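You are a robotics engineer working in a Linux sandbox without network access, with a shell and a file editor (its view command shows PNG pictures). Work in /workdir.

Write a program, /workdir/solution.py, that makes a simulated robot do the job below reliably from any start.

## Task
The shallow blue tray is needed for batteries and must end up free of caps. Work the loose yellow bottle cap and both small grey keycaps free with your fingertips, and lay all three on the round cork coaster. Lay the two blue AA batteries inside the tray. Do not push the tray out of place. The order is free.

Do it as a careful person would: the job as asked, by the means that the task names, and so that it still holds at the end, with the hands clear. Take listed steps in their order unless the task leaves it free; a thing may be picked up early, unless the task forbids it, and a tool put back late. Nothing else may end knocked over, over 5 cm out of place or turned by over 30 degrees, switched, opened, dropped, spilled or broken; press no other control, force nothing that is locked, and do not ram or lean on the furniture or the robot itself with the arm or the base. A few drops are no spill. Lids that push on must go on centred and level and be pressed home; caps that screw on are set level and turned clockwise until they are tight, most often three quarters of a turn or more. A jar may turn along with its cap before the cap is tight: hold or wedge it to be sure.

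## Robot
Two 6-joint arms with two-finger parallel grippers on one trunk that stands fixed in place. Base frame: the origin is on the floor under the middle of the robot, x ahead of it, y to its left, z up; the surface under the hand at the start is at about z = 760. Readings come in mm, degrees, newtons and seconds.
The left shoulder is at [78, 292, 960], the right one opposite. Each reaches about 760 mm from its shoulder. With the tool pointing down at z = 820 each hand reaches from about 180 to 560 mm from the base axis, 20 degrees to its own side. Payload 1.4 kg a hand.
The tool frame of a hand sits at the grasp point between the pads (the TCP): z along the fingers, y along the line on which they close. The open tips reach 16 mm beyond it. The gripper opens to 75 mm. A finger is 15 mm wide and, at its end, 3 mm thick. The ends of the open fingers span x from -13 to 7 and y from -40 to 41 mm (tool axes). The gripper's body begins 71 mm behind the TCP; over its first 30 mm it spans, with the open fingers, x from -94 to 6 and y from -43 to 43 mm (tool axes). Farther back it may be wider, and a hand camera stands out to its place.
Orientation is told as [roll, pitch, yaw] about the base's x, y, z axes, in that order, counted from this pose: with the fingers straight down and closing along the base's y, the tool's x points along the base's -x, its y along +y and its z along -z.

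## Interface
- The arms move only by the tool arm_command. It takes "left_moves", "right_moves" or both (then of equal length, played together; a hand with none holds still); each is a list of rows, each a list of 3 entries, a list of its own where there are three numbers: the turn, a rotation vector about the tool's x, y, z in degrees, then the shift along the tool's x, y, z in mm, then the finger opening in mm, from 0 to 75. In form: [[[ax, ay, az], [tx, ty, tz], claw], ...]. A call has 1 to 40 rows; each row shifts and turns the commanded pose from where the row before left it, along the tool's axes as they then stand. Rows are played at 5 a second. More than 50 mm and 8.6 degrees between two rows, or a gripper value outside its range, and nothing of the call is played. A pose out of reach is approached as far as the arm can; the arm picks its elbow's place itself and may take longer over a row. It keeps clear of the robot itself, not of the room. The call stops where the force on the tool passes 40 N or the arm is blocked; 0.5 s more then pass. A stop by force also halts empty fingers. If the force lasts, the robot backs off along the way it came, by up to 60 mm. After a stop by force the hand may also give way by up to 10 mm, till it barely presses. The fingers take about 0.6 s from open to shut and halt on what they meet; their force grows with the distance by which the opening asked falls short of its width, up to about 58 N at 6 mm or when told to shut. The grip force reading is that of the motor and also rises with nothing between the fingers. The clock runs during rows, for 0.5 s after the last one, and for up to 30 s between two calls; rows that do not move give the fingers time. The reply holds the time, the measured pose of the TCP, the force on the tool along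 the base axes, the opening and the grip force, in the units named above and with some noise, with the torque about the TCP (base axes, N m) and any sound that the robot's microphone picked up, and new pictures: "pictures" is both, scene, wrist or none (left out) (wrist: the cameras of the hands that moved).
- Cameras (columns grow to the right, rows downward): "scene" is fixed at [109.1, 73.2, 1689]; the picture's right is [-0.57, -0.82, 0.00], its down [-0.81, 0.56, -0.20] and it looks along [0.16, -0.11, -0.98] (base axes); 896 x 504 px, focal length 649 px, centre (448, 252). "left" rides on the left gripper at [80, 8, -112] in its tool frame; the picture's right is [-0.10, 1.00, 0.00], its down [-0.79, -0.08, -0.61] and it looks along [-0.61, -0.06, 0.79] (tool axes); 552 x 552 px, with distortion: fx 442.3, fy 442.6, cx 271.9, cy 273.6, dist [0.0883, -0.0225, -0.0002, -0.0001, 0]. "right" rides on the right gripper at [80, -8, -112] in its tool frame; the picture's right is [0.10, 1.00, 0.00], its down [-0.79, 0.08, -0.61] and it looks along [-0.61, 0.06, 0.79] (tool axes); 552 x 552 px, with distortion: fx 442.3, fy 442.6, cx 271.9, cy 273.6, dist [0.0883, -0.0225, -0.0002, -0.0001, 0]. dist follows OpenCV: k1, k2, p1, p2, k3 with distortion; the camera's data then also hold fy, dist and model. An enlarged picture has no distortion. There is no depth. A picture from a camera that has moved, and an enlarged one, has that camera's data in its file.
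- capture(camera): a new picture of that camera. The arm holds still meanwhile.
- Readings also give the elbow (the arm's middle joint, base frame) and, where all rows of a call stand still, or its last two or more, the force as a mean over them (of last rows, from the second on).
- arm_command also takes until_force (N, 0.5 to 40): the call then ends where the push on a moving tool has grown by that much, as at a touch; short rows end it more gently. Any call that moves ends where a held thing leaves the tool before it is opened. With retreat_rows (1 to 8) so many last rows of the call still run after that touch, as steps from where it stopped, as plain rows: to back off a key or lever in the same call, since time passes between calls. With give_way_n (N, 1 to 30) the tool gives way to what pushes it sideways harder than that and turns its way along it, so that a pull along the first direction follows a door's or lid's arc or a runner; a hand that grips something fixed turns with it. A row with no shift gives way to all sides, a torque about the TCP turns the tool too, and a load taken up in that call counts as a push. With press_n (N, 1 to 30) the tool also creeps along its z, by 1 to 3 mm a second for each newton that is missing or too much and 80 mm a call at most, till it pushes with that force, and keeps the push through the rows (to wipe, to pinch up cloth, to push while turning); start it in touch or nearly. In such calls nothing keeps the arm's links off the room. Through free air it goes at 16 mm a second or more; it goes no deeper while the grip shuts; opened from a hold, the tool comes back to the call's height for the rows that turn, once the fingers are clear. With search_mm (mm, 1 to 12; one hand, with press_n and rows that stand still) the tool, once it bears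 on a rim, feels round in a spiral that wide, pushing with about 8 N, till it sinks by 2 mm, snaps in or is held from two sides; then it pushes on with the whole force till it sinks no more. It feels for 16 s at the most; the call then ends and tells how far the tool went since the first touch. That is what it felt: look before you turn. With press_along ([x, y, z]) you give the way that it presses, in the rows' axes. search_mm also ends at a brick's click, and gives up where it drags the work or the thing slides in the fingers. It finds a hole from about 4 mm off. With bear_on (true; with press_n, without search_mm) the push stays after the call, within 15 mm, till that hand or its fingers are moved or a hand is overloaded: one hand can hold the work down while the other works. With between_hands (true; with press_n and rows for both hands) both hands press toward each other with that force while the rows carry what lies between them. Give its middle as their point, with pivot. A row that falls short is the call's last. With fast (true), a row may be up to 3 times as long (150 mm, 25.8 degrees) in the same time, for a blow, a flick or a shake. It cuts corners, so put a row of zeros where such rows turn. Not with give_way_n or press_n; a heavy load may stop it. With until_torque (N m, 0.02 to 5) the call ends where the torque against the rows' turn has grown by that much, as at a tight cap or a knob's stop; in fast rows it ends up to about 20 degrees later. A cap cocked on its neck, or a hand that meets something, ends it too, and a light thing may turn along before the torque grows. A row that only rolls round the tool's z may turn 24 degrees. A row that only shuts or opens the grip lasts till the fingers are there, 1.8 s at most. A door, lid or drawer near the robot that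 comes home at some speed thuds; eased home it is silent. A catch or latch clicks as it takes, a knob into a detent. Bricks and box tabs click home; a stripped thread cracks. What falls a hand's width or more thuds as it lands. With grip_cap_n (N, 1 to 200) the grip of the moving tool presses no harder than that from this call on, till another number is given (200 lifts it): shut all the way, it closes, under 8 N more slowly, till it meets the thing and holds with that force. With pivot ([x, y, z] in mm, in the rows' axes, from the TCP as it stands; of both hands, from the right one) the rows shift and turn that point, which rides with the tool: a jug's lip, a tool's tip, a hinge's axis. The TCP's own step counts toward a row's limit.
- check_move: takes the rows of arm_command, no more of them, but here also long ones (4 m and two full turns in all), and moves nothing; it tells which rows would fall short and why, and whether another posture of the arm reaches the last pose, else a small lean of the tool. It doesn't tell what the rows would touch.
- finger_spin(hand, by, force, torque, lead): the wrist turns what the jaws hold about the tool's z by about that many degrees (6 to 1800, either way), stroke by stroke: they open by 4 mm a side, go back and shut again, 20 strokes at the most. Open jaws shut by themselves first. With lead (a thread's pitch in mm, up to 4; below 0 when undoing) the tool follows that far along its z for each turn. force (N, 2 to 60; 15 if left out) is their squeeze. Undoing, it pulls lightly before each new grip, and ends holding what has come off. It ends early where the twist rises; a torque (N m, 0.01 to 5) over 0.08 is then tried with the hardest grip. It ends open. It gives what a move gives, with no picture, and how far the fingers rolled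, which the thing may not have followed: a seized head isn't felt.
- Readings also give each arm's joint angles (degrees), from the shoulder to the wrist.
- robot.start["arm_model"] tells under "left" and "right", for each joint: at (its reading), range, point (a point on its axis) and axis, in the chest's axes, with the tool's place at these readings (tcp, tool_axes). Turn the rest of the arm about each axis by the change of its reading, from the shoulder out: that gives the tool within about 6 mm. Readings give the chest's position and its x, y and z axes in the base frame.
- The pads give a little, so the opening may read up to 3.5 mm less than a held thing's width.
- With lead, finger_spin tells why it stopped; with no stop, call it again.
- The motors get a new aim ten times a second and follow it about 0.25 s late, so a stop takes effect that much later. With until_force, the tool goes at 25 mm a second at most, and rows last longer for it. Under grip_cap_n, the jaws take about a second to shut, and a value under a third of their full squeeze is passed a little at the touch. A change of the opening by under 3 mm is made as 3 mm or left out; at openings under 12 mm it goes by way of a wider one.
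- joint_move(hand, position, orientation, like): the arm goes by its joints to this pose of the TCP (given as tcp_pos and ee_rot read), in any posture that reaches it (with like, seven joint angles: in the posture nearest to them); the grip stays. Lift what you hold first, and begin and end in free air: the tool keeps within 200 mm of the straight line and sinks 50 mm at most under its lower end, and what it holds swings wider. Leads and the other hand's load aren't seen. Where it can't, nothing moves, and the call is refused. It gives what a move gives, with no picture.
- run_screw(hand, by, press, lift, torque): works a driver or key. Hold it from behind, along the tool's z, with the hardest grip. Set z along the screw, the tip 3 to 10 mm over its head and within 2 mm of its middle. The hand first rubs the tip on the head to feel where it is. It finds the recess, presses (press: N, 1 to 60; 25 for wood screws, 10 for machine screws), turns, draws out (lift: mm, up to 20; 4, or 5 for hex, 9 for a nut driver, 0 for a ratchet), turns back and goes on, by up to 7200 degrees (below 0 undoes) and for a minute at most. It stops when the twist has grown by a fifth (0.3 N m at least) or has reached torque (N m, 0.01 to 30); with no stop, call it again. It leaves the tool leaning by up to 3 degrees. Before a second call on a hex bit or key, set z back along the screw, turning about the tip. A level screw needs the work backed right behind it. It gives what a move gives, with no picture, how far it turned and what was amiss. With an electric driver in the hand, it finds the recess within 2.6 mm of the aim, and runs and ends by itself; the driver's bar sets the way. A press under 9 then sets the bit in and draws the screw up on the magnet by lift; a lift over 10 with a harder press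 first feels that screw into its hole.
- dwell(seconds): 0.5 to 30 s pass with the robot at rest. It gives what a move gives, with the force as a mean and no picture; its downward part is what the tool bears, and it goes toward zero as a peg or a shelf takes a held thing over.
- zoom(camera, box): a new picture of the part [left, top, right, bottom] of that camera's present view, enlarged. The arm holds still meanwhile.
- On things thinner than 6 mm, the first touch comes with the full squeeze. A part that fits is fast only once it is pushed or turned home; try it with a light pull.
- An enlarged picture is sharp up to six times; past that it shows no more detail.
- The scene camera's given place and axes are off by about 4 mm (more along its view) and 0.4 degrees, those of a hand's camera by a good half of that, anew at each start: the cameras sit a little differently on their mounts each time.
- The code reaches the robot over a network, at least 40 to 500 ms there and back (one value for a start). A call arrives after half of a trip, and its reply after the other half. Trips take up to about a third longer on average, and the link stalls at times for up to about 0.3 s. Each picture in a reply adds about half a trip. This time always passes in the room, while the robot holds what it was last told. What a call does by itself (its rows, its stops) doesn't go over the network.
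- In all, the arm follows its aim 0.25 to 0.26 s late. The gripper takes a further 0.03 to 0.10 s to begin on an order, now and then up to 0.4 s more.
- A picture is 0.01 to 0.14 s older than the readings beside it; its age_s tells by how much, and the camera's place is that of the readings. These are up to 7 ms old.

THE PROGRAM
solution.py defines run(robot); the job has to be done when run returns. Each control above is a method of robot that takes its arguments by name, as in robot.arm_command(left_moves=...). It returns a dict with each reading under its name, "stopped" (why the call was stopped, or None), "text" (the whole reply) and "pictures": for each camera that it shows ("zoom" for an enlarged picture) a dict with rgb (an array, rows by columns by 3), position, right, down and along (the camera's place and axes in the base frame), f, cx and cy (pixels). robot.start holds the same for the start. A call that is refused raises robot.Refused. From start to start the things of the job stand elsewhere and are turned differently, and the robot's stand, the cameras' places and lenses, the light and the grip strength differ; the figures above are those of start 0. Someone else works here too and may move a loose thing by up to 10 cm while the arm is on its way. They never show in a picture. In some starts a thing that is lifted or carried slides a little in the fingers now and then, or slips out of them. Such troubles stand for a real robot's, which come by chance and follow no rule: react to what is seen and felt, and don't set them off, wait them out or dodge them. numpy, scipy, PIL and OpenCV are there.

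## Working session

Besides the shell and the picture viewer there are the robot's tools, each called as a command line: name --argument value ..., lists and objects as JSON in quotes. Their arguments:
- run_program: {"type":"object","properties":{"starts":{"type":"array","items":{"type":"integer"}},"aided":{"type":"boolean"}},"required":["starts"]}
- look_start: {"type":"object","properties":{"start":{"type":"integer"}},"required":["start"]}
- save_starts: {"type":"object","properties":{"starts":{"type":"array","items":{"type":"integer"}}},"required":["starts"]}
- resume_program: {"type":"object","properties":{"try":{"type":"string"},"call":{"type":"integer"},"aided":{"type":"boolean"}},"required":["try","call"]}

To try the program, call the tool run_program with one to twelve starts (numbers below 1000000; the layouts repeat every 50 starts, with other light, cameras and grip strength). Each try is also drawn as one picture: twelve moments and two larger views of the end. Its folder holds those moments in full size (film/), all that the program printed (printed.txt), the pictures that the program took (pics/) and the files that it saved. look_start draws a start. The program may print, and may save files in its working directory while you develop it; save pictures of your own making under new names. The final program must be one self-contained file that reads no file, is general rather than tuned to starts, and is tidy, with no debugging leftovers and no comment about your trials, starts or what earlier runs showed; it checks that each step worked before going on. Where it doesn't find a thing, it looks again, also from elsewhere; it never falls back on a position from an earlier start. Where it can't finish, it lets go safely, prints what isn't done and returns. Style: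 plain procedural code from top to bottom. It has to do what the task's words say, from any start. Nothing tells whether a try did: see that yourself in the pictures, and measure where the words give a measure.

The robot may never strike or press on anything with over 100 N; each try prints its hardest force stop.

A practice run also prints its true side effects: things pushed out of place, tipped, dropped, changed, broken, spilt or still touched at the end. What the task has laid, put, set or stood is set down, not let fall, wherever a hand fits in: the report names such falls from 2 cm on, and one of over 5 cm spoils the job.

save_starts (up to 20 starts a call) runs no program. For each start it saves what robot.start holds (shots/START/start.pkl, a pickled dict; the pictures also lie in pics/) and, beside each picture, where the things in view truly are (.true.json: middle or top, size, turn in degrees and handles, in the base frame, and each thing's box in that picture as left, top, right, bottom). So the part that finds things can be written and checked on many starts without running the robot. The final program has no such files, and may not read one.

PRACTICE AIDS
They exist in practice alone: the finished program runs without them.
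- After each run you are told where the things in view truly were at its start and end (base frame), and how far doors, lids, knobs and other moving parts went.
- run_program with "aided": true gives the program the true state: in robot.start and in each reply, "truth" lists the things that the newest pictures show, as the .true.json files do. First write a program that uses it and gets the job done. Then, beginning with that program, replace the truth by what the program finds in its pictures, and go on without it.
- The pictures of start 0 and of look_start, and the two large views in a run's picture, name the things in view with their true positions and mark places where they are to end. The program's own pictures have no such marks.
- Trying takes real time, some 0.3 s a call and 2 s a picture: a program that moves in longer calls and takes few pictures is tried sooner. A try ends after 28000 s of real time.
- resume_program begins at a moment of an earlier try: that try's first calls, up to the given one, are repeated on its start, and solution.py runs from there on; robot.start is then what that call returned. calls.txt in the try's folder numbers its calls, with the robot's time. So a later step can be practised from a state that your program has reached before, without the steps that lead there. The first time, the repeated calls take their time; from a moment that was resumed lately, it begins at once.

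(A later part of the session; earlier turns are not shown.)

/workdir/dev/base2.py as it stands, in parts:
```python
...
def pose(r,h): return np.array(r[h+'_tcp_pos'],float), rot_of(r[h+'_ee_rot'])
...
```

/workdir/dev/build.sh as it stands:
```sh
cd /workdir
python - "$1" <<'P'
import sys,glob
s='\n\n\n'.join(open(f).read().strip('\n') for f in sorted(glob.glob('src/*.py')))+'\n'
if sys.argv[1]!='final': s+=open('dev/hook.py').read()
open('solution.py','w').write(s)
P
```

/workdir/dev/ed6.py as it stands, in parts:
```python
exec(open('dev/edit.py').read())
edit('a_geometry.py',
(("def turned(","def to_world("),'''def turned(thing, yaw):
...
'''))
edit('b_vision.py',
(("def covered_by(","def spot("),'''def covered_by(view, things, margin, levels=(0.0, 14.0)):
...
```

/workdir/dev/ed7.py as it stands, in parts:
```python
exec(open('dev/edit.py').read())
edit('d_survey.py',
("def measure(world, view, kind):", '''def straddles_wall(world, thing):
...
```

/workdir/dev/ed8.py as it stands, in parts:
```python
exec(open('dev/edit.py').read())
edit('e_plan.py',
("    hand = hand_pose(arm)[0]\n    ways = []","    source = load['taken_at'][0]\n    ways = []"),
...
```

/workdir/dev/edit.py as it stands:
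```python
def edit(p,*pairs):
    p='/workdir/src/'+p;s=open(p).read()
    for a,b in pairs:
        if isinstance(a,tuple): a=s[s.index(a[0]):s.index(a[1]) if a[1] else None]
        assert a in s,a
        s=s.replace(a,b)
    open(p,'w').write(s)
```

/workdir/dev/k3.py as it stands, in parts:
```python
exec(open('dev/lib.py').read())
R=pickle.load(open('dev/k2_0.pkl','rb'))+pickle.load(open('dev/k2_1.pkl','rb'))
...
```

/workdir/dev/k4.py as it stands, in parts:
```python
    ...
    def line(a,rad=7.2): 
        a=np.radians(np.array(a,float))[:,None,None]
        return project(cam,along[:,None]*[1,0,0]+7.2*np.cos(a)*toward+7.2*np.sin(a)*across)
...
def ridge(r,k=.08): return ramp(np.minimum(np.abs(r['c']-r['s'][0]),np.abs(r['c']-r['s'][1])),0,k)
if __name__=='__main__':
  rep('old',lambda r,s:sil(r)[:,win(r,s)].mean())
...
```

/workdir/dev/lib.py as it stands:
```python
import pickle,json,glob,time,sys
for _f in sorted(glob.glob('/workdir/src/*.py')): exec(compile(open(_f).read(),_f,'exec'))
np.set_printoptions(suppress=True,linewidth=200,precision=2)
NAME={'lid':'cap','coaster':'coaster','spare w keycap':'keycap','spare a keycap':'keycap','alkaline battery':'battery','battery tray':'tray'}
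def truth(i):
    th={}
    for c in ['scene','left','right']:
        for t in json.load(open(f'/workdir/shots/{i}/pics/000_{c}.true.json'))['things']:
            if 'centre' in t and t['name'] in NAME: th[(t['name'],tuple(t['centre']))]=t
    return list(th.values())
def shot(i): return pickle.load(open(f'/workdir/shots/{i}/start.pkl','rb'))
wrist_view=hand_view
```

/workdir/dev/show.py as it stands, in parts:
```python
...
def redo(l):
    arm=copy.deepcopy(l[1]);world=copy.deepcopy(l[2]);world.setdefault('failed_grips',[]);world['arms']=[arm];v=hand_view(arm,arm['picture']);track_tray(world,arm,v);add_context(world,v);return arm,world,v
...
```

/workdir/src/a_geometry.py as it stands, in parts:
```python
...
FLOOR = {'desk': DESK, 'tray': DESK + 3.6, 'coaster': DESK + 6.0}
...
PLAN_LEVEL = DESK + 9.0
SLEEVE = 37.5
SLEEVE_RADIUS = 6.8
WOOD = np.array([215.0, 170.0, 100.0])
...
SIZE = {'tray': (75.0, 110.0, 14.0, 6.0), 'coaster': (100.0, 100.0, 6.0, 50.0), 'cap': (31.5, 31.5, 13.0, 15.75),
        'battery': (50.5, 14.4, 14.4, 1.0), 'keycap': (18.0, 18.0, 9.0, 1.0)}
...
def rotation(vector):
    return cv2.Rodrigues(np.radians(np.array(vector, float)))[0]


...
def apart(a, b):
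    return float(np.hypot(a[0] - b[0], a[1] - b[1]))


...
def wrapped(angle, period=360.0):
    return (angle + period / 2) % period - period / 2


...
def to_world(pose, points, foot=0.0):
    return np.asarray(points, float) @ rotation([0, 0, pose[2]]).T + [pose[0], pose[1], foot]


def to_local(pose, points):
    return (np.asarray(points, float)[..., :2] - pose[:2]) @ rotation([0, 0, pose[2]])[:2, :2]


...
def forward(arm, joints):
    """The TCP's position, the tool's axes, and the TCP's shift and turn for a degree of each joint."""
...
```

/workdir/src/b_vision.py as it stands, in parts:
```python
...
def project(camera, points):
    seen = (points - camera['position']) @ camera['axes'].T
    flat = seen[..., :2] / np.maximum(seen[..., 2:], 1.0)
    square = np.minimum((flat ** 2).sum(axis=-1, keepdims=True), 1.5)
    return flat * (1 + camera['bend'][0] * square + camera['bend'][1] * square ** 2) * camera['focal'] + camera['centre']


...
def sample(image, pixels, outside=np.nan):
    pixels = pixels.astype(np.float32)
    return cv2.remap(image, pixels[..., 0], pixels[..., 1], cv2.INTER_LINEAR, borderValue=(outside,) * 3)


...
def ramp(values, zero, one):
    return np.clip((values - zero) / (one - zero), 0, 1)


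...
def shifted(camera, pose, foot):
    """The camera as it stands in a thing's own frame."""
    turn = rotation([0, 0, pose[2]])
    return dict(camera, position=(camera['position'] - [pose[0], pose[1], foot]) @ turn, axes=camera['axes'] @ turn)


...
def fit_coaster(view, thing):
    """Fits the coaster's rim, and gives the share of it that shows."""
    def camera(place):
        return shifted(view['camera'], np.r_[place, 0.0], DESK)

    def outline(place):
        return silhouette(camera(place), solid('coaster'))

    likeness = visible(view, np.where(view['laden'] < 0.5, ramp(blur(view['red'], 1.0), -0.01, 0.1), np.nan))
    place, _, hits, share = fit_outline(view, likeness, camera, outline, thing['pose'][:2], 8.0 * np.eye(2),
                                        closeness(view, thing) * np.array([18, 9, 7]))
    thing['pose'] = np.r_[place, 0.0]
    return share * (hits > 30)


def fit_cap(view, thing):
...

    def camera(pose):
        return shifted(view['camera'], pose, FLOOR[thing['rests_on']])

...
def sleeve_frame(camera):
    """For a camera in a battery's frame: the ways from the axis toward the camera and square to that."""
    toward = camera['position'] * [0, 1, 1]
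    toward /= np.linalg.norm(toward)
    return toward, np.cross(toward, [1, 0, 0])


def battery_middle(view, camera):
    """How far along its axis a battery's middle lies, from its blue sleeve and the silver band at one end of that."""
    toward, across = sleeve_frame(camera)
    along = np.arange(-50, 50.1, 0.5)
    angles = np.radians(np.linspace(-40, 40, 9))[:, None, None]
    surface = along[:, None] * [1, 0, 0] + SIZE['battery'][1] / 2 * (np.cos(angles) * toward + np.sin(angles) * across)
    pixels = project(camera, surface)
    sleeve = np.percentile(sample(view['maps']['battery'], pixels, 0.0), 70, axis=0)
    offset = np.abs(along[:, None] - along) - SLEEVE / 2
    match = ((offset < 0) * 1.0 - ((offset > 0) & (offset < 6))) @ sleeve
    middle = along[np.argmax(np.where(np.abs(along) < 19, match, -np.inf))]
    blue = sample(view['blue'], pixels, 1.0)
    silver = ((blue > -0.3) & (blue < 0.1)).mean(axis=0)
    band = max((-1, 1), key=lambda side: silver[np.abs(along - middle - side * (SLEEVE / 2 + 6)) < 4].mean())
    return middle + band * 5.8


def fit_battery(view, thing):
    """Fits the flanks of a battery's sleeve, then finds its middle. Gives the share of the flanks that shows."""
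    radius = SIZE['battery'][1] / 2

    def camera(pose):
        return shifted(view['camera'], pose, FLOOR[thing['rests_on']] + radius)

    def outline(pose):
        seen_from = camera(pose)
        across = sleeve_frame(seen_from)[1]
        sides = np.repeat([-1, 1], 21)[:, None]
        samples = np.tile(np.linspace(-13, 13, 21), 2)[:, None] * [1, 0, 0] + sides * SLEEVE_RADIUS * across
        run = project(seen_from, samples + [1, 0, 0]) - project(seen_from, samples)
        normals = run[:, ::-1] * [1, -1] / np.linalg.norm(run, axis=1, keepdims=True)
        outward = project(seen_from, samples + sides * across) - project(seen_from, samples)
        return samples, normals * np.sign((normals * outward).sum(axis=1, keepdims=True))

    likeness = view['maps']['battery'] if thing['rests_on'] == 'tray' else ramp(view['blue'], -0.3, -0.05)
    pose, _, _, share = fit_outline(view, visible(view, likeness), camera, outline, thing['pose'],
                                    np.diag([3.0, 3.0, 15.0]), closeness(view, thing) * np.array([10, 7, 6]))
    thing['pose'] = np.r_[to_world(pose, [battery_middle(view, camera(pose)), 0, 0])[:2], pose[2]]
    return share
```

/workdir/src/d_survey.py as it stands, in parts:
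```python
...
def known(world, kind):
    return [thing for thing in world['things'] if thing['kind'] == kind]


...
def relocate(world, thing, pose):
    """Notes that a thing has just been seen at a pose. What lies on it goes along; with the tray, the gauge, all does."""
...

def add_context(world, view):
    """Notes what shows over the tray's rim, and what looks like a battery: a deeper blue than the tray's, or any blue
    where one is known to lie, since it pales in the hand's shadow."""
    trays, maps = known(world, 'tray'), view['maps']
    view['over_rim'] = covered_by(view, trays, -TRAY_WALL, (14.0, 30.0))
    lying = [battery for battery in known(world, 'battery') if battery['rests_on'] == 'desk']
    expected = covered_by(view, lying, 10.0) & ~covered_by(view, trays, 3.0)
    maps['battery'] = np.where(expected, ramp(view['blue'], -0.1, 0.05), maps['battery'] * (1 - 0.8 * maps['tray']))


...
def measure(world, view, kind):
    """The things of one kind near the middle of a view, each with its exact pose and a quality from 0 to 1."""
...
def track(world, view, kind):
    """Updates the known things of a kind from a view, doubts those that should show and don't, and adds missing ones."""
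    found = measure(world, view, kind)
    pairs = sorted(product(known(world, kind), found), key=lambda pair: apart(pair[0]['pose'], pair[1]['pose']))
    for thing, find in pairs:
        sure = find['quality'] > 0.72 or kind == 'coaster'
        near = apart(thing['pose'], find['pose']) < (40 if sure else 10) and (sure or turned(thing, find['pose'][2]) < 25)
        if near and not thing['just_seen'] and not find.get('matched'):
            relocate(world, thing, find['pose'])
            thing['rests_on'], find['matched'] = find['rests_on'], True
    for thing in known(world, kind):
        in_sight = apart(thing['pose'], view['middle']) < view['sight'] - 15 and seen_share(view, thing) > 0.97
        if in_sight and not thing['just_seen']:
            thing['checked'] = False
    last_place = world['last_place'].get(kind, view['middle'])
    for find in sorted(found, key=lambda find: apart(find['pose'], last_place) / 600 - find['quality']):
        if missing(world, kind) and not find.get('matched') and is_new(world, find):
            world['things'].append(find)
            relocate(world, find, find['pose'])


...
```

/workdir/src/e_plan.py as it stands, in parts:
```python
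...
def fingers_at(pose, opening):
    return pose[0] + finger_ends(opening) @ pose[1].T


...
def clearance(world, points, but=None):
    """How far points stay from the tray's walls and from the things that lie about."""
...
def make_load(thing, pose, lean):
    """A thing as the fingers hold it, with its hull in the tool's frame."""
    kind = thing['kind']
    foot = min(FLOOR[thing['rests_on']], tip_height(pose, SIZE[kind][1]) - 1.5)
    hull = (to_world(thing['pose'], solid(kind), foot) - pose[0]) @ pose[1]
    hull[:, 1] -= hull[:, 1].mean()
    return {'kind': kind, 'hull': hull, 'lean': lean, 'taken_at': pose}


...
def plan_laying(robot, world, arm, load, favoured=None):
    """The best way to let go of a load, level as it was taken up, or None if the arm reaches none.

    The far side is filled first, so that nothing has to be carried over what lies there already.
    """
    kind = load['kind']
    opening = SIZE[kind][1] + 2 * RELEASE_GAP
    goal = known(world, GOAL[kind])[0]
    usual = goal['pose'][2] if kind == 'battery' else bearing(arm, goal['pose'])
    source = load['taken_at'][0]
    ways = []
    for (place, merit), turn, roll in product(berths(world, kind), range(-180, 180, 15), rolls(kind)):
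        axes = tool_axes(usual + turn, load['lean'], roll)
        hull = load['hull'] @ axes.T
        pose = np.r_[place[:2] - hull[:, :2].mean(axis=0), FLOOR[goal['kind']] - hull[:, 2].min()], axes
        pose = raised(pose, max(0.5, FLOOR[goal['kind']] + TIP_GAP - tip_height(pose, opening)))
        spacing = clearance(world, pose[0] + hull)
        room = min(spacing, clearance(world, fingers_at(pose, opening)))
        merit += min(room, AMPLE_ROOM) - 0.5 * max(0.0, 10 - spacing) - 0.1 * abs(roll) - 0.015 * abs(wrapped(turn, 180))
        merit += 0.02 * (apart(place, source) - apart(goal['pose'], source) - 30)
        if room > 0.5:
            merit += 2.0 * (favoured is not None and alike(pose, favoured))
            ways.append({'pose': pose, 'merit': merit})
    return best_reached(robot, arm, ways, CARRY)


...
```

```bash
cd /workdir; export OMP_NUM_THREADS=1 OPENBLAS_NUM_THREADS=1; cat > dev/ed9.py <<'E'
exec(open('dev/edit.py').read())
edit('b_vision.py',
(("def battery_middle(view, camera):","def fit_battery(view, thing):"),
'''def battery_middle(view, camera, belief):
    """How far along its axis a battery's middle lies, from its blue sleeve and the silver band at one end of that.

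    The belief is above zero for a band at the forward end. It is given back with what this view adds to it.
    """
    toward, across = sleeve_frame(camera)
    along = np.arange(-50, 50.1, 0.5)
    angles = np.radians(np.linspace(-40, 40, 9))[:, None]
    lines = np.cos(angles) * toward + np.sin(angles) * across, toward + np.outer([-1.6, 1.6], across)
    top, beside = (project(camera, along[:, None] * [1, 0, 0] + BATTERY_RADIUS * line[:, None]) for line in lines)
    sleeve = np.percentile(sample(view['maps']['battery'], top, 0.0), 70, axis=0)
    offset = np.abs(along[:, None] - along) - SLEEVE / 2
    match = ((offset < 0) * 1.0 - ((offset > 0) & (offset < 6))) @ sleeve
    middle = along[np.argmax(np.where(np.abs(along) < 19, match, -np.inf))]
    blue = sample(view['blue'], top, 1.0)
    stands_out = ramp(np.abs(blue[:, None] - sample(view['blue'], beside, 1.0)).min(axis=1), 0, 0.07)
    metal = (((blue > -0.3) & (blue < 0.1)) + stands_out).mean(axis=0)
    rear, front = (metal[np.abs(along - middle - side * (SLEEVE / 2 + 6)) < 4].mean() for side in (-1, 1))
    end_face = np.clip(camera['position'][0] / np.linalg.norm(camera['position'][1:]), -1, 1)
    belief = 0.7 * belief + front - rear - 0.65 * end_face
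    return middle + np.copysign(5.8, belief), belief


'''),
("""    radius = SIZE['battery'][1] / 2

    def camera(pose):
        return shifted(view['camera'], pose, FLOOR[thing['rests_on']] + radius)""",
"""    def camera(pose):
        return shifted(view['camera'], pose, FLOOR[thing['rests_on']] + BATTERY_RADIUS)"""),
("""    thing['pose'] = np.r_[to_world(pose, [battery_middle(view, camera(pose)), 0, 0])[:2], pose[2]]
""","""    axis = rotation([0, 0, pose[2]])[:, 0]
    belief = sum(other['band'] @ axis for other in view['batteries'] if apart(other['pose'], pose) < 20)
    middle, belief = battery_middle(view, camera(pose), belief)
    thing.update(pose=pose + middle * axis, band=belief * axis)
"""))
edit('a_geometry.py',("SLEEVE = 37.5\n","BATTERY_RADIUS = 7.2\nSLEEVE = 37.5\n"))
edit('d_survey.py',
("    lying = [battery for battery in known(world, 'battery') if","    view['batteries'] = [battery for battery in known(world, 'battery') if 'band' in battery]\n    lying = [battery for battery in known(world, 'battery') if"),
("""            relocate(world, thing, find['pose'])
            thing['rests_on'], find['matched'] = find['rests_on'], True
""","""            relocate(world, thing, find['pose'])
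            thing.update(find)
            find['matched'] = True
"""))
edit('e_plan.py',
("'lean': lean, 'taken_at': pose}","'lean': lean, 'taken_at': pose, 'thing': thing}"),
("clearance(world, pose[0] + hull)","clearance(world, pose[0] + hull, but=load['thing'])"),
("clearance(world, fingers_at(pose, opening)))","clearance(world, fingers_at(pose, opening), but=load['thing']))"))
E
python dev/ed9.py; awk '/V27/,/V33/' runs/021_start135/dev.txt | cut -c1-215 | sed -e 's/cap\[[^]]*\][*?]*//' -e 's/key\[[^]]*\][*?]*//g' -e 's/coa\[[^]]*\][*?]*//' | tail -32; python dev/show.py 021_start135:{25,26,29,30,31,32}
```

```text
 V30 r - tra[488,-49,0]  bat[514,-324,69]*    bat[489,-26,-1]
  133 t232 move r [ 513.8 -324.4  797.8] err [ 0.4  1.6 -0.1] F [-2.4, 0.1, 1.5] w 26.4
  134 t233 move r [ 513.8 -324.4  793.8] err [1.5 1.7 0.5] F [-0.3, 0.4, 1.6] w 26.4
  135 t234 move r [ 513.8 -324.4  793.8] err [ 0.4  0.6 -0.9] F [4.6, 0.6, -0.4] w 26.4
  136 t235 move r [ 513.8 -324.4  787.8] err [ 0.  -0.1  0.8] F [0.4, 0.9, 1.7] w 26.4
  137 t236 move r [ 513.8 -324.4  783.8] err [-0.7 -0.4  1.3] F [-1.4, -0.3, 2.5] w 26.4
  138 t238 move r [ 513.8 -324.4  780.8] err [ 0.9  0.5 -0.9] F [-2.9, 0.0, 0.7] w 26.4
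  139 t238 move r [ 513.8 -324.4  777.8] err [-2.1 -0.7 -1.6] F [4.1, 0.5, -0.5] w 26.4
  140 t240 move r [ 513.8 -324.4  774.8] err [ 1.2 -0.7  1.5] F [-4.1, 0.6, 1.1] w 26.4
  141 t241 move r [ 513.8 -324.4  771.8] err [1.9 0.2 2.8] F [3.5, -0.8, 3.3] w 26.4
  fingers 0.0 -> 13.6 11.2 shift [-0.9 -0.3  0.4] tips -2.0
  143 t246 move r [ 514.7 -324.5  801. ] err [-2.1 -0.4 -2.3] F [1.9, -1.1, -2.4] w 13.6
< take True
> lay
  144 t250 move r [487.4 -70.7 810.4] err [ 2.2 -0.2 -0.3] F [-5.7, -2.9, 0.2] w 13.6
 V31 r G tra[486,-48,0]*     bat[486,-26,0]*
  146 t254 move r [485.1 -70.1 801.4] err [ 0.1 -1.2 -1.9] F [0.9, 0.5, 1.9] w 13.6
  147 t255 move r [485.1 -70.1 797.4] err [-0.7 -0.8  0.1] F [-5.2, -3.5, -0.4] w 13.6
  148 t256 move r [485.1 -70.1 791.4] err [ 0.4  0.7 -0.3] F [-0.9, -1.0, 1.6] w 13.6
  149 t257 move r [485.1 -70.1 787.4] err [-0.8 -1.3 -1. ] F [-3.0, -1.4, 0.8] w 13.6
  150 t258 move r [485.1 -70.1 784.4] err [2.5 0.2 0.8] F [-8.0, -4.8, 0.7] w 13.6
  fingers 21.4 -> 21.6 0.1 shift [2.3 1.3 3.4] tips 11.6
  152 t262 move r [489.9 -68.6 812. ] err [-1.   0.6 -1.8] F [1.1, 0.6, -2.8] w 21.6
< lay True
> inspect battery
  153 t264 move r [469.5 -79.9 899.3] err [ 1.4 -0.2  0.5] F [-2.6, -2.2, -3.1] w 74.4
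 V32 r G tra[485,-48,0]*     bat[486,-25,0]* bat[495,-70,0]*
< inspect None
> inspect coaster
  155 t268 move r [ 230. -310.  980.] err [-2.8 -0.4  0.4] F [2.2, -0.5, 2.1] w 74.4
  156 t270 move l [461.5 217.5 901. ] err [ 2.8 -1.1  2.3] F [-7.2, 1.8, -0.7] w 75.0
 V33 l - tra[485,-48,0]     bat[486,-25,0] bat[495,-70,0]
021_start135:25 bat[464, -164, -52] q0.77 s0.68 a0.78 v1.00
021_start135:26 
021_start135:29 bat[515, -321, 69] q0.87 s0.78 a0.99 v1.00
021_start135:30 bat[514, -324, 69] q0.82 s0.72 a0.77 v1.00
021_start135:31 bat[486, -26, 0] q0.80 s0.85 a0.97 v1.00
021_start135:32 bat[495, -70, 0] q0.84 s0.85 a0.97 v1.00; bat[486, -25, 0] q0.83 s0.87 a1.00 v1.00
```

View /workdir/dev/v.png

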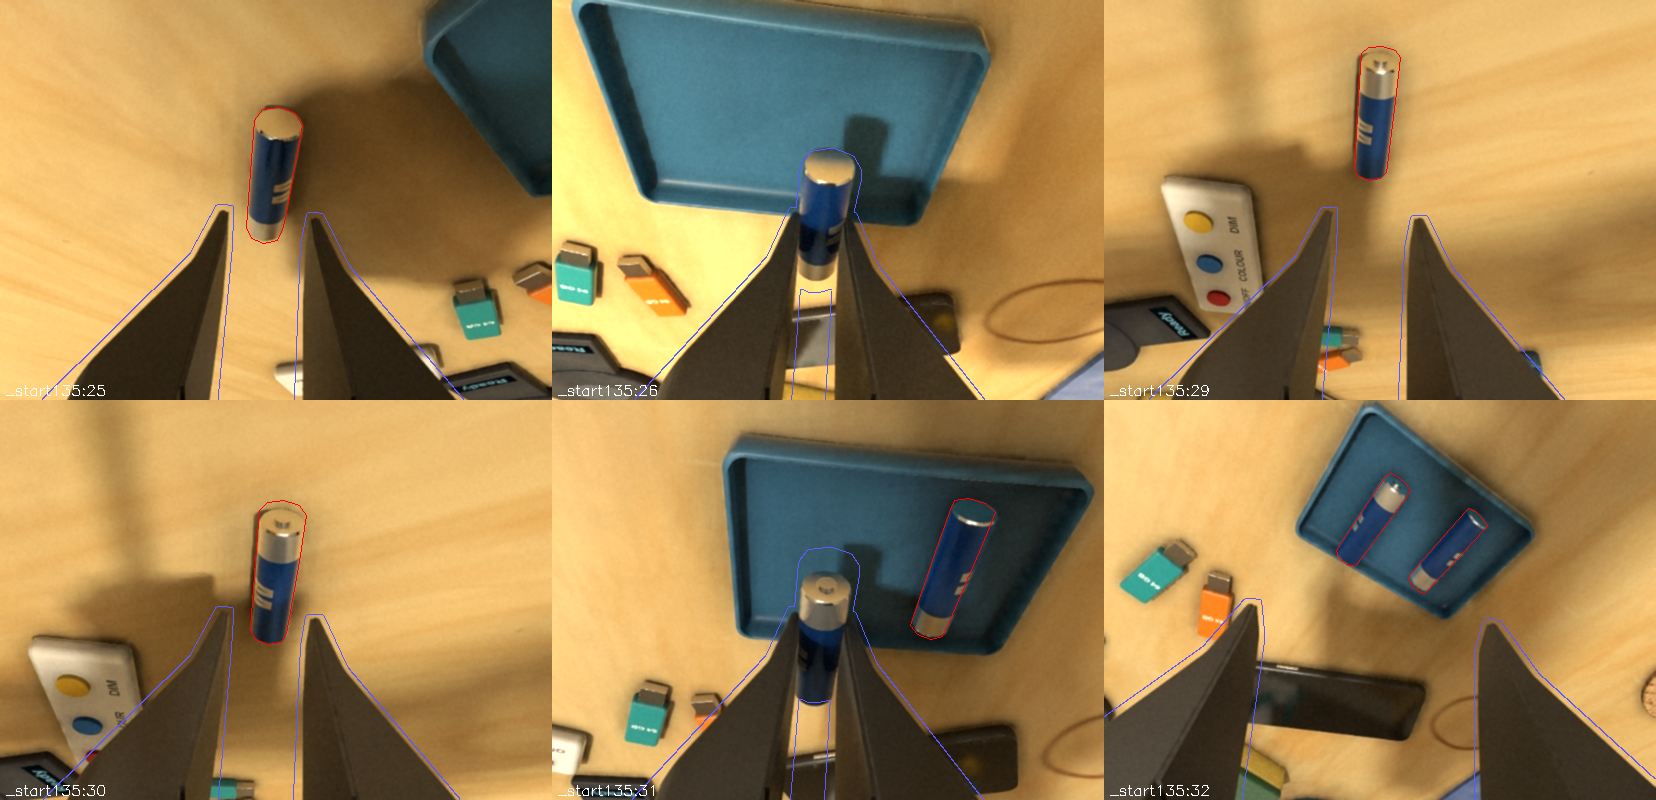

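```bash
cd /workdir; export OMP_NUM_THREADS=1 OPENBLAS_NUM_THREADS=1; cat > dev/ed10.py <<'E'
exec(open('dev/edit.py').read())
edit('b_vision.py',
(("def battery_middle(view, camera, belief):","def fit_battery(view, thing):"),
'''def lengthwise(camera, along, lines):
    """The pixels of lines along a battery. Each line is given by its offset from the axis, in radii."""
    return project(camera, along[:, None] * [1, 0, 0] + BATTERY_RADIUS * lines[:, None])


def top_lines(camera):
    toward, across = sleeve_frame(camera)
    angles = np.radians(np.linspace(-40, 40, 9))[:, None]
    return np.cos(angles) * toward + np.sin(angles) * across


def sleeve_middle(view, camera):
    """How far along a battery's axis the middle of its blue sleeve lies, and how much of the sleeve shows."""
    along = np.arange(-50, 50.1, 0.5)
    sleeve = np.percentile(sample(view['maps']['battery'], lengthwise(camera, along, top_lines(camera)), 0.0), 70, axis=0)
    offset = np.abs(along[:, None] - along) - SLEEVE / 2
    match = ((offset < 0) * 1.0 - ((offset > 0) & (offset < 6))) @ sleeve
    best = np.argmax(np.where(np.abs(along) < 19, match, -np.inf))
    return along[best], sleeve[offset[best] < 0].mean()


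def band_ahead(view, camera, middle):
    """Above zero if a battery's silver band seems to lie ahead of its sleeve, below zero if behind it.

    The end toward the camera counts for less, since its bare face looks like a band, too.
    """
    toward, across = sleeve_frame(camera)
    metal = []
    for side in (-1, 1):
        along = middle + side * (SLEEVE / 2 + np.arange(2.5, 10, 0.5))
        top = sample(view['blue'], lengthwise(camera, along, top_lines(camera)), 1.0)
        beside = sample(view['blue'], lengthwise(camera, along, toward + np.outer([-1.6, 1.6], across)), 1.0)
        stands_out = ramp(np.abs(top[:, None] - beside).min(axis=1), 0, 0.07)
        metal.append(((top > -0.3) & (top < 0.1)).mean() + stands_out.mean())
    return metal[1] - metal[0] - 0.65 * np.clip(camera['position'][0] / np.linalg.norm(camera['position'][1:]), -1, 1)


'''),
(("    belief = sum(other['band'] @ axis","    return share\n\0"[:0] or None),
"""    middle = sleeve_middle(view, camera(pose))[0]
    before = sum(other['band'] @ axis for other in view['batteries'] if apart(other['pose'], pose) < 20)
    ahead = band_ahead(view, camera(pose), middle) + 0.7 * before
    thing.update(pose=pose + (middle + np.copysign(BAND / 2, ahead)) * axis, band=ahead * axis)
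    return share


def fit_held_battery(view, load):
    \"\"\"Finds how a battery sits in the fingers along its axis.\"\"\"
    axes = load['taken_at'][1].T @ rotation([0, 0, load['thing']['pose'][2]])
    on_tool = view['on_tool']
    camera = dict(on_tool, position=(on_tool['position'] - load['hull'].mean(axis=0)) @ axes, axes=on_tool['axes'] @ axes)
    middle, shown = sleeve_middle(view, camera)
    ahead = load['thing']['band'] @ load['taken_at'][1] @ axes[:, 0]
    if shown > 0.8:
        load['hull'] += (middle + np.copysign(BAND / 2, ahead)) * axes[:, 0]
"""))
edit('a_geometry.py',("SLEEVE = 37.5\n","BAND = 11.6\nSLEEVE = 37.5\n"))
E
python dev/ed10.py; cat > dev/k7.py <<'E'
exec(open('dev/show.py').read().split("if __name__")[0])
out=[]
for r in sorted(glob.glob('runs/01[456]_*')+glob.glob('runs/021_*'))[int(sys.argv[1])::2]:
    L=pickle.load(open(r+'/log.pkl','rb'));iv=[i for i,l in enumerate(L) if l[0]=='view']
    for n,i in enumerate(iv[:-1]):
        l=L[i];nx=L[iv[n+1]]
        if not(l[1]['load'] and l[1]['load']['kind']=='battery' and not nx[1]['load']): continue
        m=n
        while L[iv[m]][1]['load']: m-=1
        a0,w0,v0=redo(L[iv[m]]);t=min(measure(w0,v0,'battery'),key=lambda t:apart(t['pose'],v0['middle']))
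        arm,world,v=redo(l);load=dict(arm['load'],thing=t);h0=load['hull'].copy()
        axes=load['taken_at'][1].T@rotation([0,0,t['pose'][2]]);ot=v['on_tool']
        shown=sleeve_middle(v,dict(ot,position=(ot['position']-h0.mean(0))@axes,axes=ot['axes']@axes))[1]
        fit_held_battery(v,load)
        mv=[x for x in L[i:iv[n+1]] if x[0]=='move'];z=[forward(arm,x[4]+x[7])[0][2] for x in mv];x=mv[int(np.argmin(z))];p,A=forward(arm,x[4]+x[7])[:2]
        tray=known(world,'tray')[0];c0,c1=[p+A@h.mean(0) for h in(h0,load['hull'])]
        T=nx[3];tt=[u for u in T if u['name']=='battery tray' and 'centre' in u];B=[u for u in T if u['name']=='alkaline battery' and 'centre' in u]
        if not tt or not B: continue
        rel=[np.array(u['centre'][:2])-tt[0]['centre'][:2] for u in B];r0,r1=to_local(tray['pose'],c0),to_local(tray['pose'],c1)
        if abs(wrapped(tray['pose'][2]))>90:r0,r1=-r0,-r1
        b=min(rel,key=lambda q:apart(q,r0));out.append((f'{r[5:]}:{n}',b[0],b[0]-r0[0],b[0]-r1[0],shown))
pickle.dump(out,open(f'dev/k7_{sys.argv[1]}.pkl','wb'))
E
(python dev/k7.py 0 > dev/o1.txt 2>&1 &); python dev/k7.py 1; sleep 12; cat dev/o1.txt; python -c "
import pickle,numpy as np
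o=pickle.load(open('dev/k7_0.pkl','rb'))+pickle.load(open('dev/k7_1.pkl','rb'));A=np.array([x[1:] for x in o]);print(len(A),A.mean(0).round(2),A.std(0).round(2),A.min(0).round(1),A.max(0).round(1))
for x in o:
  if abs(x[2])>3.5 or abs(x[3])>3 or x[4]<.85:print(x[0],np.round(x[1:],2))"
```

```text
64 [1.8  1.7  1.18 0.74] [3.13 2.55 2.8  0.25] [-3.  -3.  -3.1  0. ] [16.  12.9 12.9  1. ]
014_start10:23 [3.   1.91 1.21 0.81]
014_start5:29 [1.   0.96 0.96 0.54]
014_start7:28 [2.   1.86 1.86 0.38]
014_start7:32 [-3.   -3.03 -3.03  0.61]
015_start11:28 [4.   2.99 2.99 0.51]
015_start13:24 [ 4.    1.27 -0.43  0.84]
015_start15:28 [4.   4.01 4.01 0.77]
016_start19:24 [-1.   -1.31 -3.11  0.97]
016_start21:23 [1.   2.02 2.02 0.41]
016_start21:27 [7.   8.13 8.13 0.18]
016_start23:35 [0.   0.85 0.85 0.75]
016_start25:24 [1.   2.02 1.32 0.8 ]
016_start25:29 [2.   1.98 1.98 0.8 ]
016_start27:29 [2.   3.73 1.43 0.96]
016_start27:34 [6.   3.61 3.61 0.8 ]
021_start118:35 [1.   1.38 1.38 0.73]
021_start122:25 [6.   5.74 5.74 0.13]
021_start122:33 [16.   12.92 12.92  0.66]
021_start36:25 [3.   2.82 2.82 0.24]
021_start36:29 [4.   3.28 3.28 0.4 ]
021_start38:30 [1.   0.72 0.72 0.63]
021_start38:34 [-2.    0.17  0.17  0.79]
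014_start4:27 [2.   2.58 2.58 0.74]
014_start4:31 [4.   4.5  4.5  0.14]
014_start6:33 [-1.   -0.42 -0.12  0.83]
014_start9:28 [3.   2.09 2.09 0.72]
015_start12:29 [ 1.   -0.74 -0.74  0.46]
015_start14:27 [4.   4.21 4.21 0.47]
015_start16:32 [3.   3.48 3.48 0.49]
015_start18:29 [1.   0.38 0.38 0.76]
016_start20:30 [2.   0.91 0.21 0.82]
016_start22:25 [5.   3.93 3.93 0.45]
016_start24:26 [3.   2.67 2.67 0.76]
016_start26:26 [4.   3.22 3.22 0.53]
021_start120:24 [5.   1.64 1.64 0.79]
021_start120:28 [6.   1.65 1.65 0.  ]
021_start135:27 [0.   2.02 2.02 0.79]
021_start135:31 [10.    7.45  7.45  0.52]
021_start37:30 [3.   2.07 2.07 0.46]
021_start37:34 [0.   1.96 1.96 0.77]
021_start39:32 [1.   3.7  1.51 0.81]
021_start39:36 [-1.   -1.79 -3.09  0.97]
```

```bash
cd /workdir; export OMP_NUM_THREADS=1 OPENBLAS_NUM_THREADS=1; python - <<'E'
s=open('dev/k7.py').read()
s=s.replace("b[0]-r1[0],shown))","b[0]-r1[0],shown,dict(sharp=v['sharp'][100:360,200:350].copy(),blue=v['blue'][100:360,200:350].copy(),cam=dict(ot,position=(ot['position']-h0.mean(0))@axes,axes=ot['axes']@axes,centre=ot['centre']-[200,100]),ahead=load['thing']['band']@load['taken_at'][1]@axes[:,0],dirx=(A@axes[:,0])[0])))")
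open('dev/k7.py','w').write(s)
E
(python dev/k7.py 0 > dev/o1.txt 2>&1 &); python dev/k7.py 1; sleep 12; cat > dev/k8.py <<'E'
exec(open('dev/lib.py').read())
o=pickle.load(open('dev/k7_0.pkl','rb'))+pickle.load(open('dev/k7_1.pkl','rb'))
if __name__=='__main__':
  o.sort(key=lambda x:x[4]);T=[]
  for x in o[:22]:
    d=x[5];im=np.clip(d['sharp']*1.4,0,255).astype(np.uint8).copy();m=-np.copysign(5.8,d['ahead'])
    for p in lengthwise(d['cam'],np.array([m-18.75,m+18.75]),top_lines(d['cam'])).reshape(-1,2): cv2.circle(im,p.round().astype(int).tolist(),1,(255,0,0),-1)
    cv2.putText(im,'%s %.1f'%(x[0][9:],x[2]),(2,12),0,.45,(255,255,255),1);T.append(im)
  cv2.imwrite('dev/v.png',np.vstack([np.hstack(T[:11]),np.hstack(T[11:])])[:,:,::-1])
E
python dev/k8.py
```

```text
(no output)
```

View /workdir/dev/v.png

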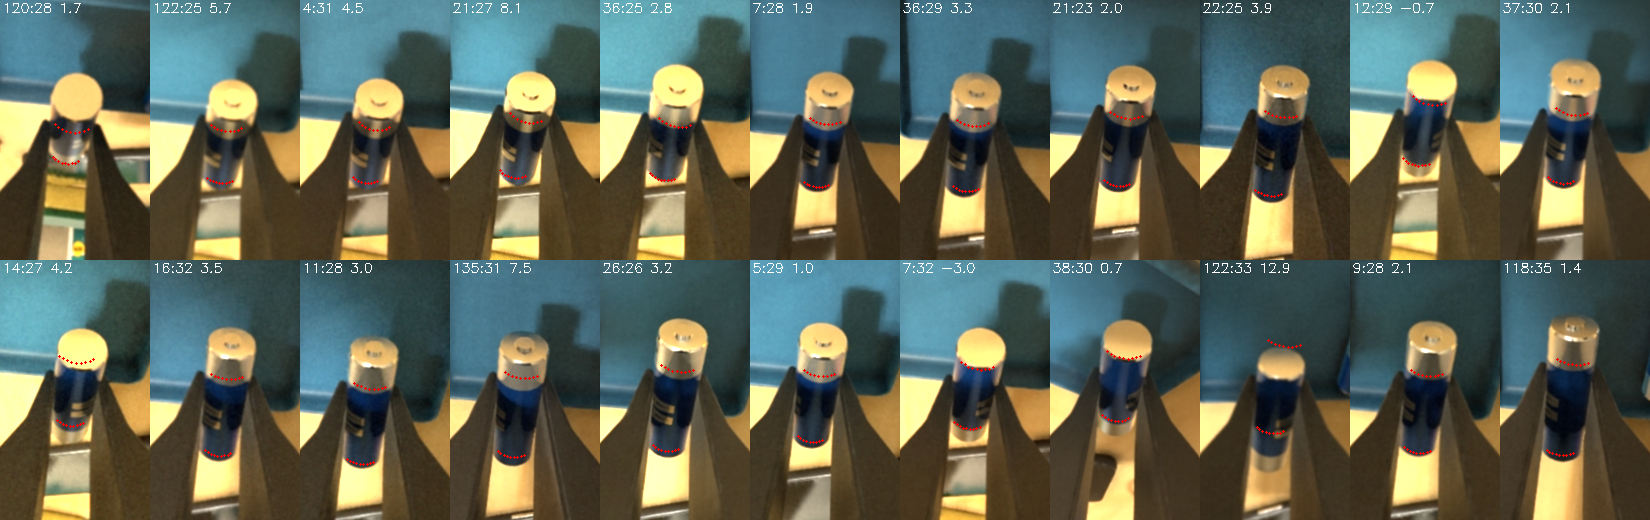

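```bash
cd /workdir; export OMP_NUM_THREADS=1 OPENBLAS_NUM_THREADS=1; cat > dev/k9.py <<'E'
exec(open('dev/k8.py').read().split("if __name__")[0])
for name,f in(('blue',lambda d:d['blue']),('blue-.15log',lambda d:d['blue']-.15*np.log(d['sharp'][...,1]+5)),('-logR',lambda d:-.3*np.log(d['sharp'][...,0]+5))):
    A=[]
    for x in o:
        d=x[5];cam=d['cam'];fa=np.sign(cam['position'][0]);end=fa*18.75-np.copysign(5.8,d['ahead']);sh=np.arange(-20,20.1,.5)
        p=np.median(sample(f(d).astype(np.float32),lengthwise(cam,end-fa*sh,top_lines(cam)),0.),axis=0)
        st=np.convolve(p,np.repeat([1,0,-1],[8,1,8])/8,'valid');k=st.argmax();s=-fa*sh[8:-8][k]
        A.append((x[2],s*d['dirx'],st[k]))
    A=np.array(A);e=A[:,0]-A[:,1];print(name,'before',A[:,0].mean().round(2),A[:,0].std().round(2),'after',e.mean().round(2),e.std().round(2),e.min().round(1),e.max().round(1),'step',np.percentile(A[:,2],[0,5,50]),np.polyfit(A[:,1],A[:,0],1))
    print([(o[i][0][9:],*A[i].round(2).tolist()) for i in np.argsort(-abs(e-e.mean()))[:5]])
E
python dev/k9.py
```

```text
blue before 1.7 2.55 after -0.26 1.99 -3.8 10.2 step [0.3  0.38 0.69] [0.7  0.33]
[('120:28', 1.65, -8.5, 0.3), ('135:27', 2.02, -2.0, 0.79), ('19:24', -1.31, 2.5, 0.52), ('38:34', 0.17, 3.5, 0.68), ('39:36', -1.79, 1.5, 0.62)]
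blue-.15log before 1.7 2.55 after -0.22 2.03 -3.3 10.7 step [0.43 0.56 0.85] [0.68 0.39]
[('120:28', 1.65, -9.0, 0.43), ('135:27', 2.02, -2.0, 0.94), ('38:34', 0.17, 3.5, 0.89), ('19:24', -1.31, 2.0, 0.63), ('39:36', -1.79, 1.5, 0.76)]
-logR before 1.7 2.55 after -0.2 2.16 -3.8 11.7 step [0.31 0.37 0.54] [0.64 0.49]
[('120:28', 1.65, -10.0, 0.36), ('135:27', 2.02, -2.0, 0.55), ('19:24', -1.31, 2.5, 0.38), ('38:34', 0.17, 3.5, 0.61), ('39:36', -1.79, 1.5, 0.46)]
```

```bash
cd /workdir; export OMP_NUM_THREADS=1 OPENBLAS_NUM_THREADS=1; cat > dev/ed11.py <<'E'
exec(open('dev/edit.py').read())
edit('b_vision.py',
(("def fit_held_battery(view, load):",None),
'''def fit_held_battery(view, load):
    """Finds how a battery sits in the fingers along its axis, by the near edge of its sleeve."""
    battery, on_tool = load['thing'], view['on_tool']
    turn = rotation([0, 0, battery['pose'][2]])
    axes = load['taken_at'][1].T @ turn
    place = on_tool['position'] - load['hull'].mean(axis=0)
    camera = dict(on_tool, position=place @ axes, axes=on_tool['axes'] @ axes)
    facing = np.sign(camera['position'][0])
    edge = facing * SLEEVE / 2 - np.copysign(BAND / 2, battery['band'] @ turn[:, 0])
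    shifts = -facing * np.arange(-20, 20.1, 0.5)
    blue = np.median(sample(view['blue'], lengthwise(camera, edge + shifts, top_lines(camera)), 0.0), axis=0)
    step = np.convolve(blue, np.repeat([1, 0, -1], [8, 1, 8]) / 8, 'valid')
    if step.max() > 0.35 and abs(obliquity(camera)) < 2.4:
        load['hull'] += shifts[8 + step.argmax()] * axes[:, 0]
'''),
('''def lengthwise(camera''','''def obliquity(camera):
    """For a camera in a battery's frame: the tangent of the angle by which it looks along the axis."""
    return camera['position'][0] / np.linalg.norm(camera['position'][1:])


def lengthwise(camera'''),
("np.clip(camera['position'][0] / np.linalg.norm(camera['position'][1:]), -1, 1)","np.clip(obliquity(camera), -1, 1)"),
("the middle of its blue sleeve lies, and how much of the sleeve shows.","the middle of its blue sleeve lies."),
("""    sleeve = np.percentile(sample(view['maps']['battery'], lengthwise(camera, along, top_lines(camera)), 0.0), 70, axis=0)
""","""    pixels = lengthwise(camera, along, top_lines(camera))
    sleeve = np.percentile(sample(view['maps']['battery'], pixels, 0.0), 70, axis=0)
"""),
("""    best = np.argmax(np.where(np.abs(along) < 19, match, -np.inf))
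    return along[best], sleeve[offset[best] < 0].mean()
""","""    return along[np.argmax(np.where(np.abs(along) < 19, match, -np.inf))]
"""),
("sleeve_middle(view, camera(pose))[0]","sleeve_middle(view, camera(pose))"))
edit('d_survey.py',
("""    add_context(world, view)
    if arm['gauged']:""","""    add_context(world, view)
    if arm['load'] and arm['load']['kind'] == 'battery':
        fit_held_battery(view, arm['load'])
    if arm['gauged']:"""))
E
python dev/ed11.py; python - <<'E'
exec(open('dev/k8.py').read().split("if __name__")[0])
print(np.sort([abs(obliquity(x[5]['cam'])) for x in o])[-12:])
E
bash dev/build.sh dev
```

```text
[1.26 1.26 1.29 1.55 1.58 1.58 1.61 1.61 1.61 1.62 1.66 3.22]
```

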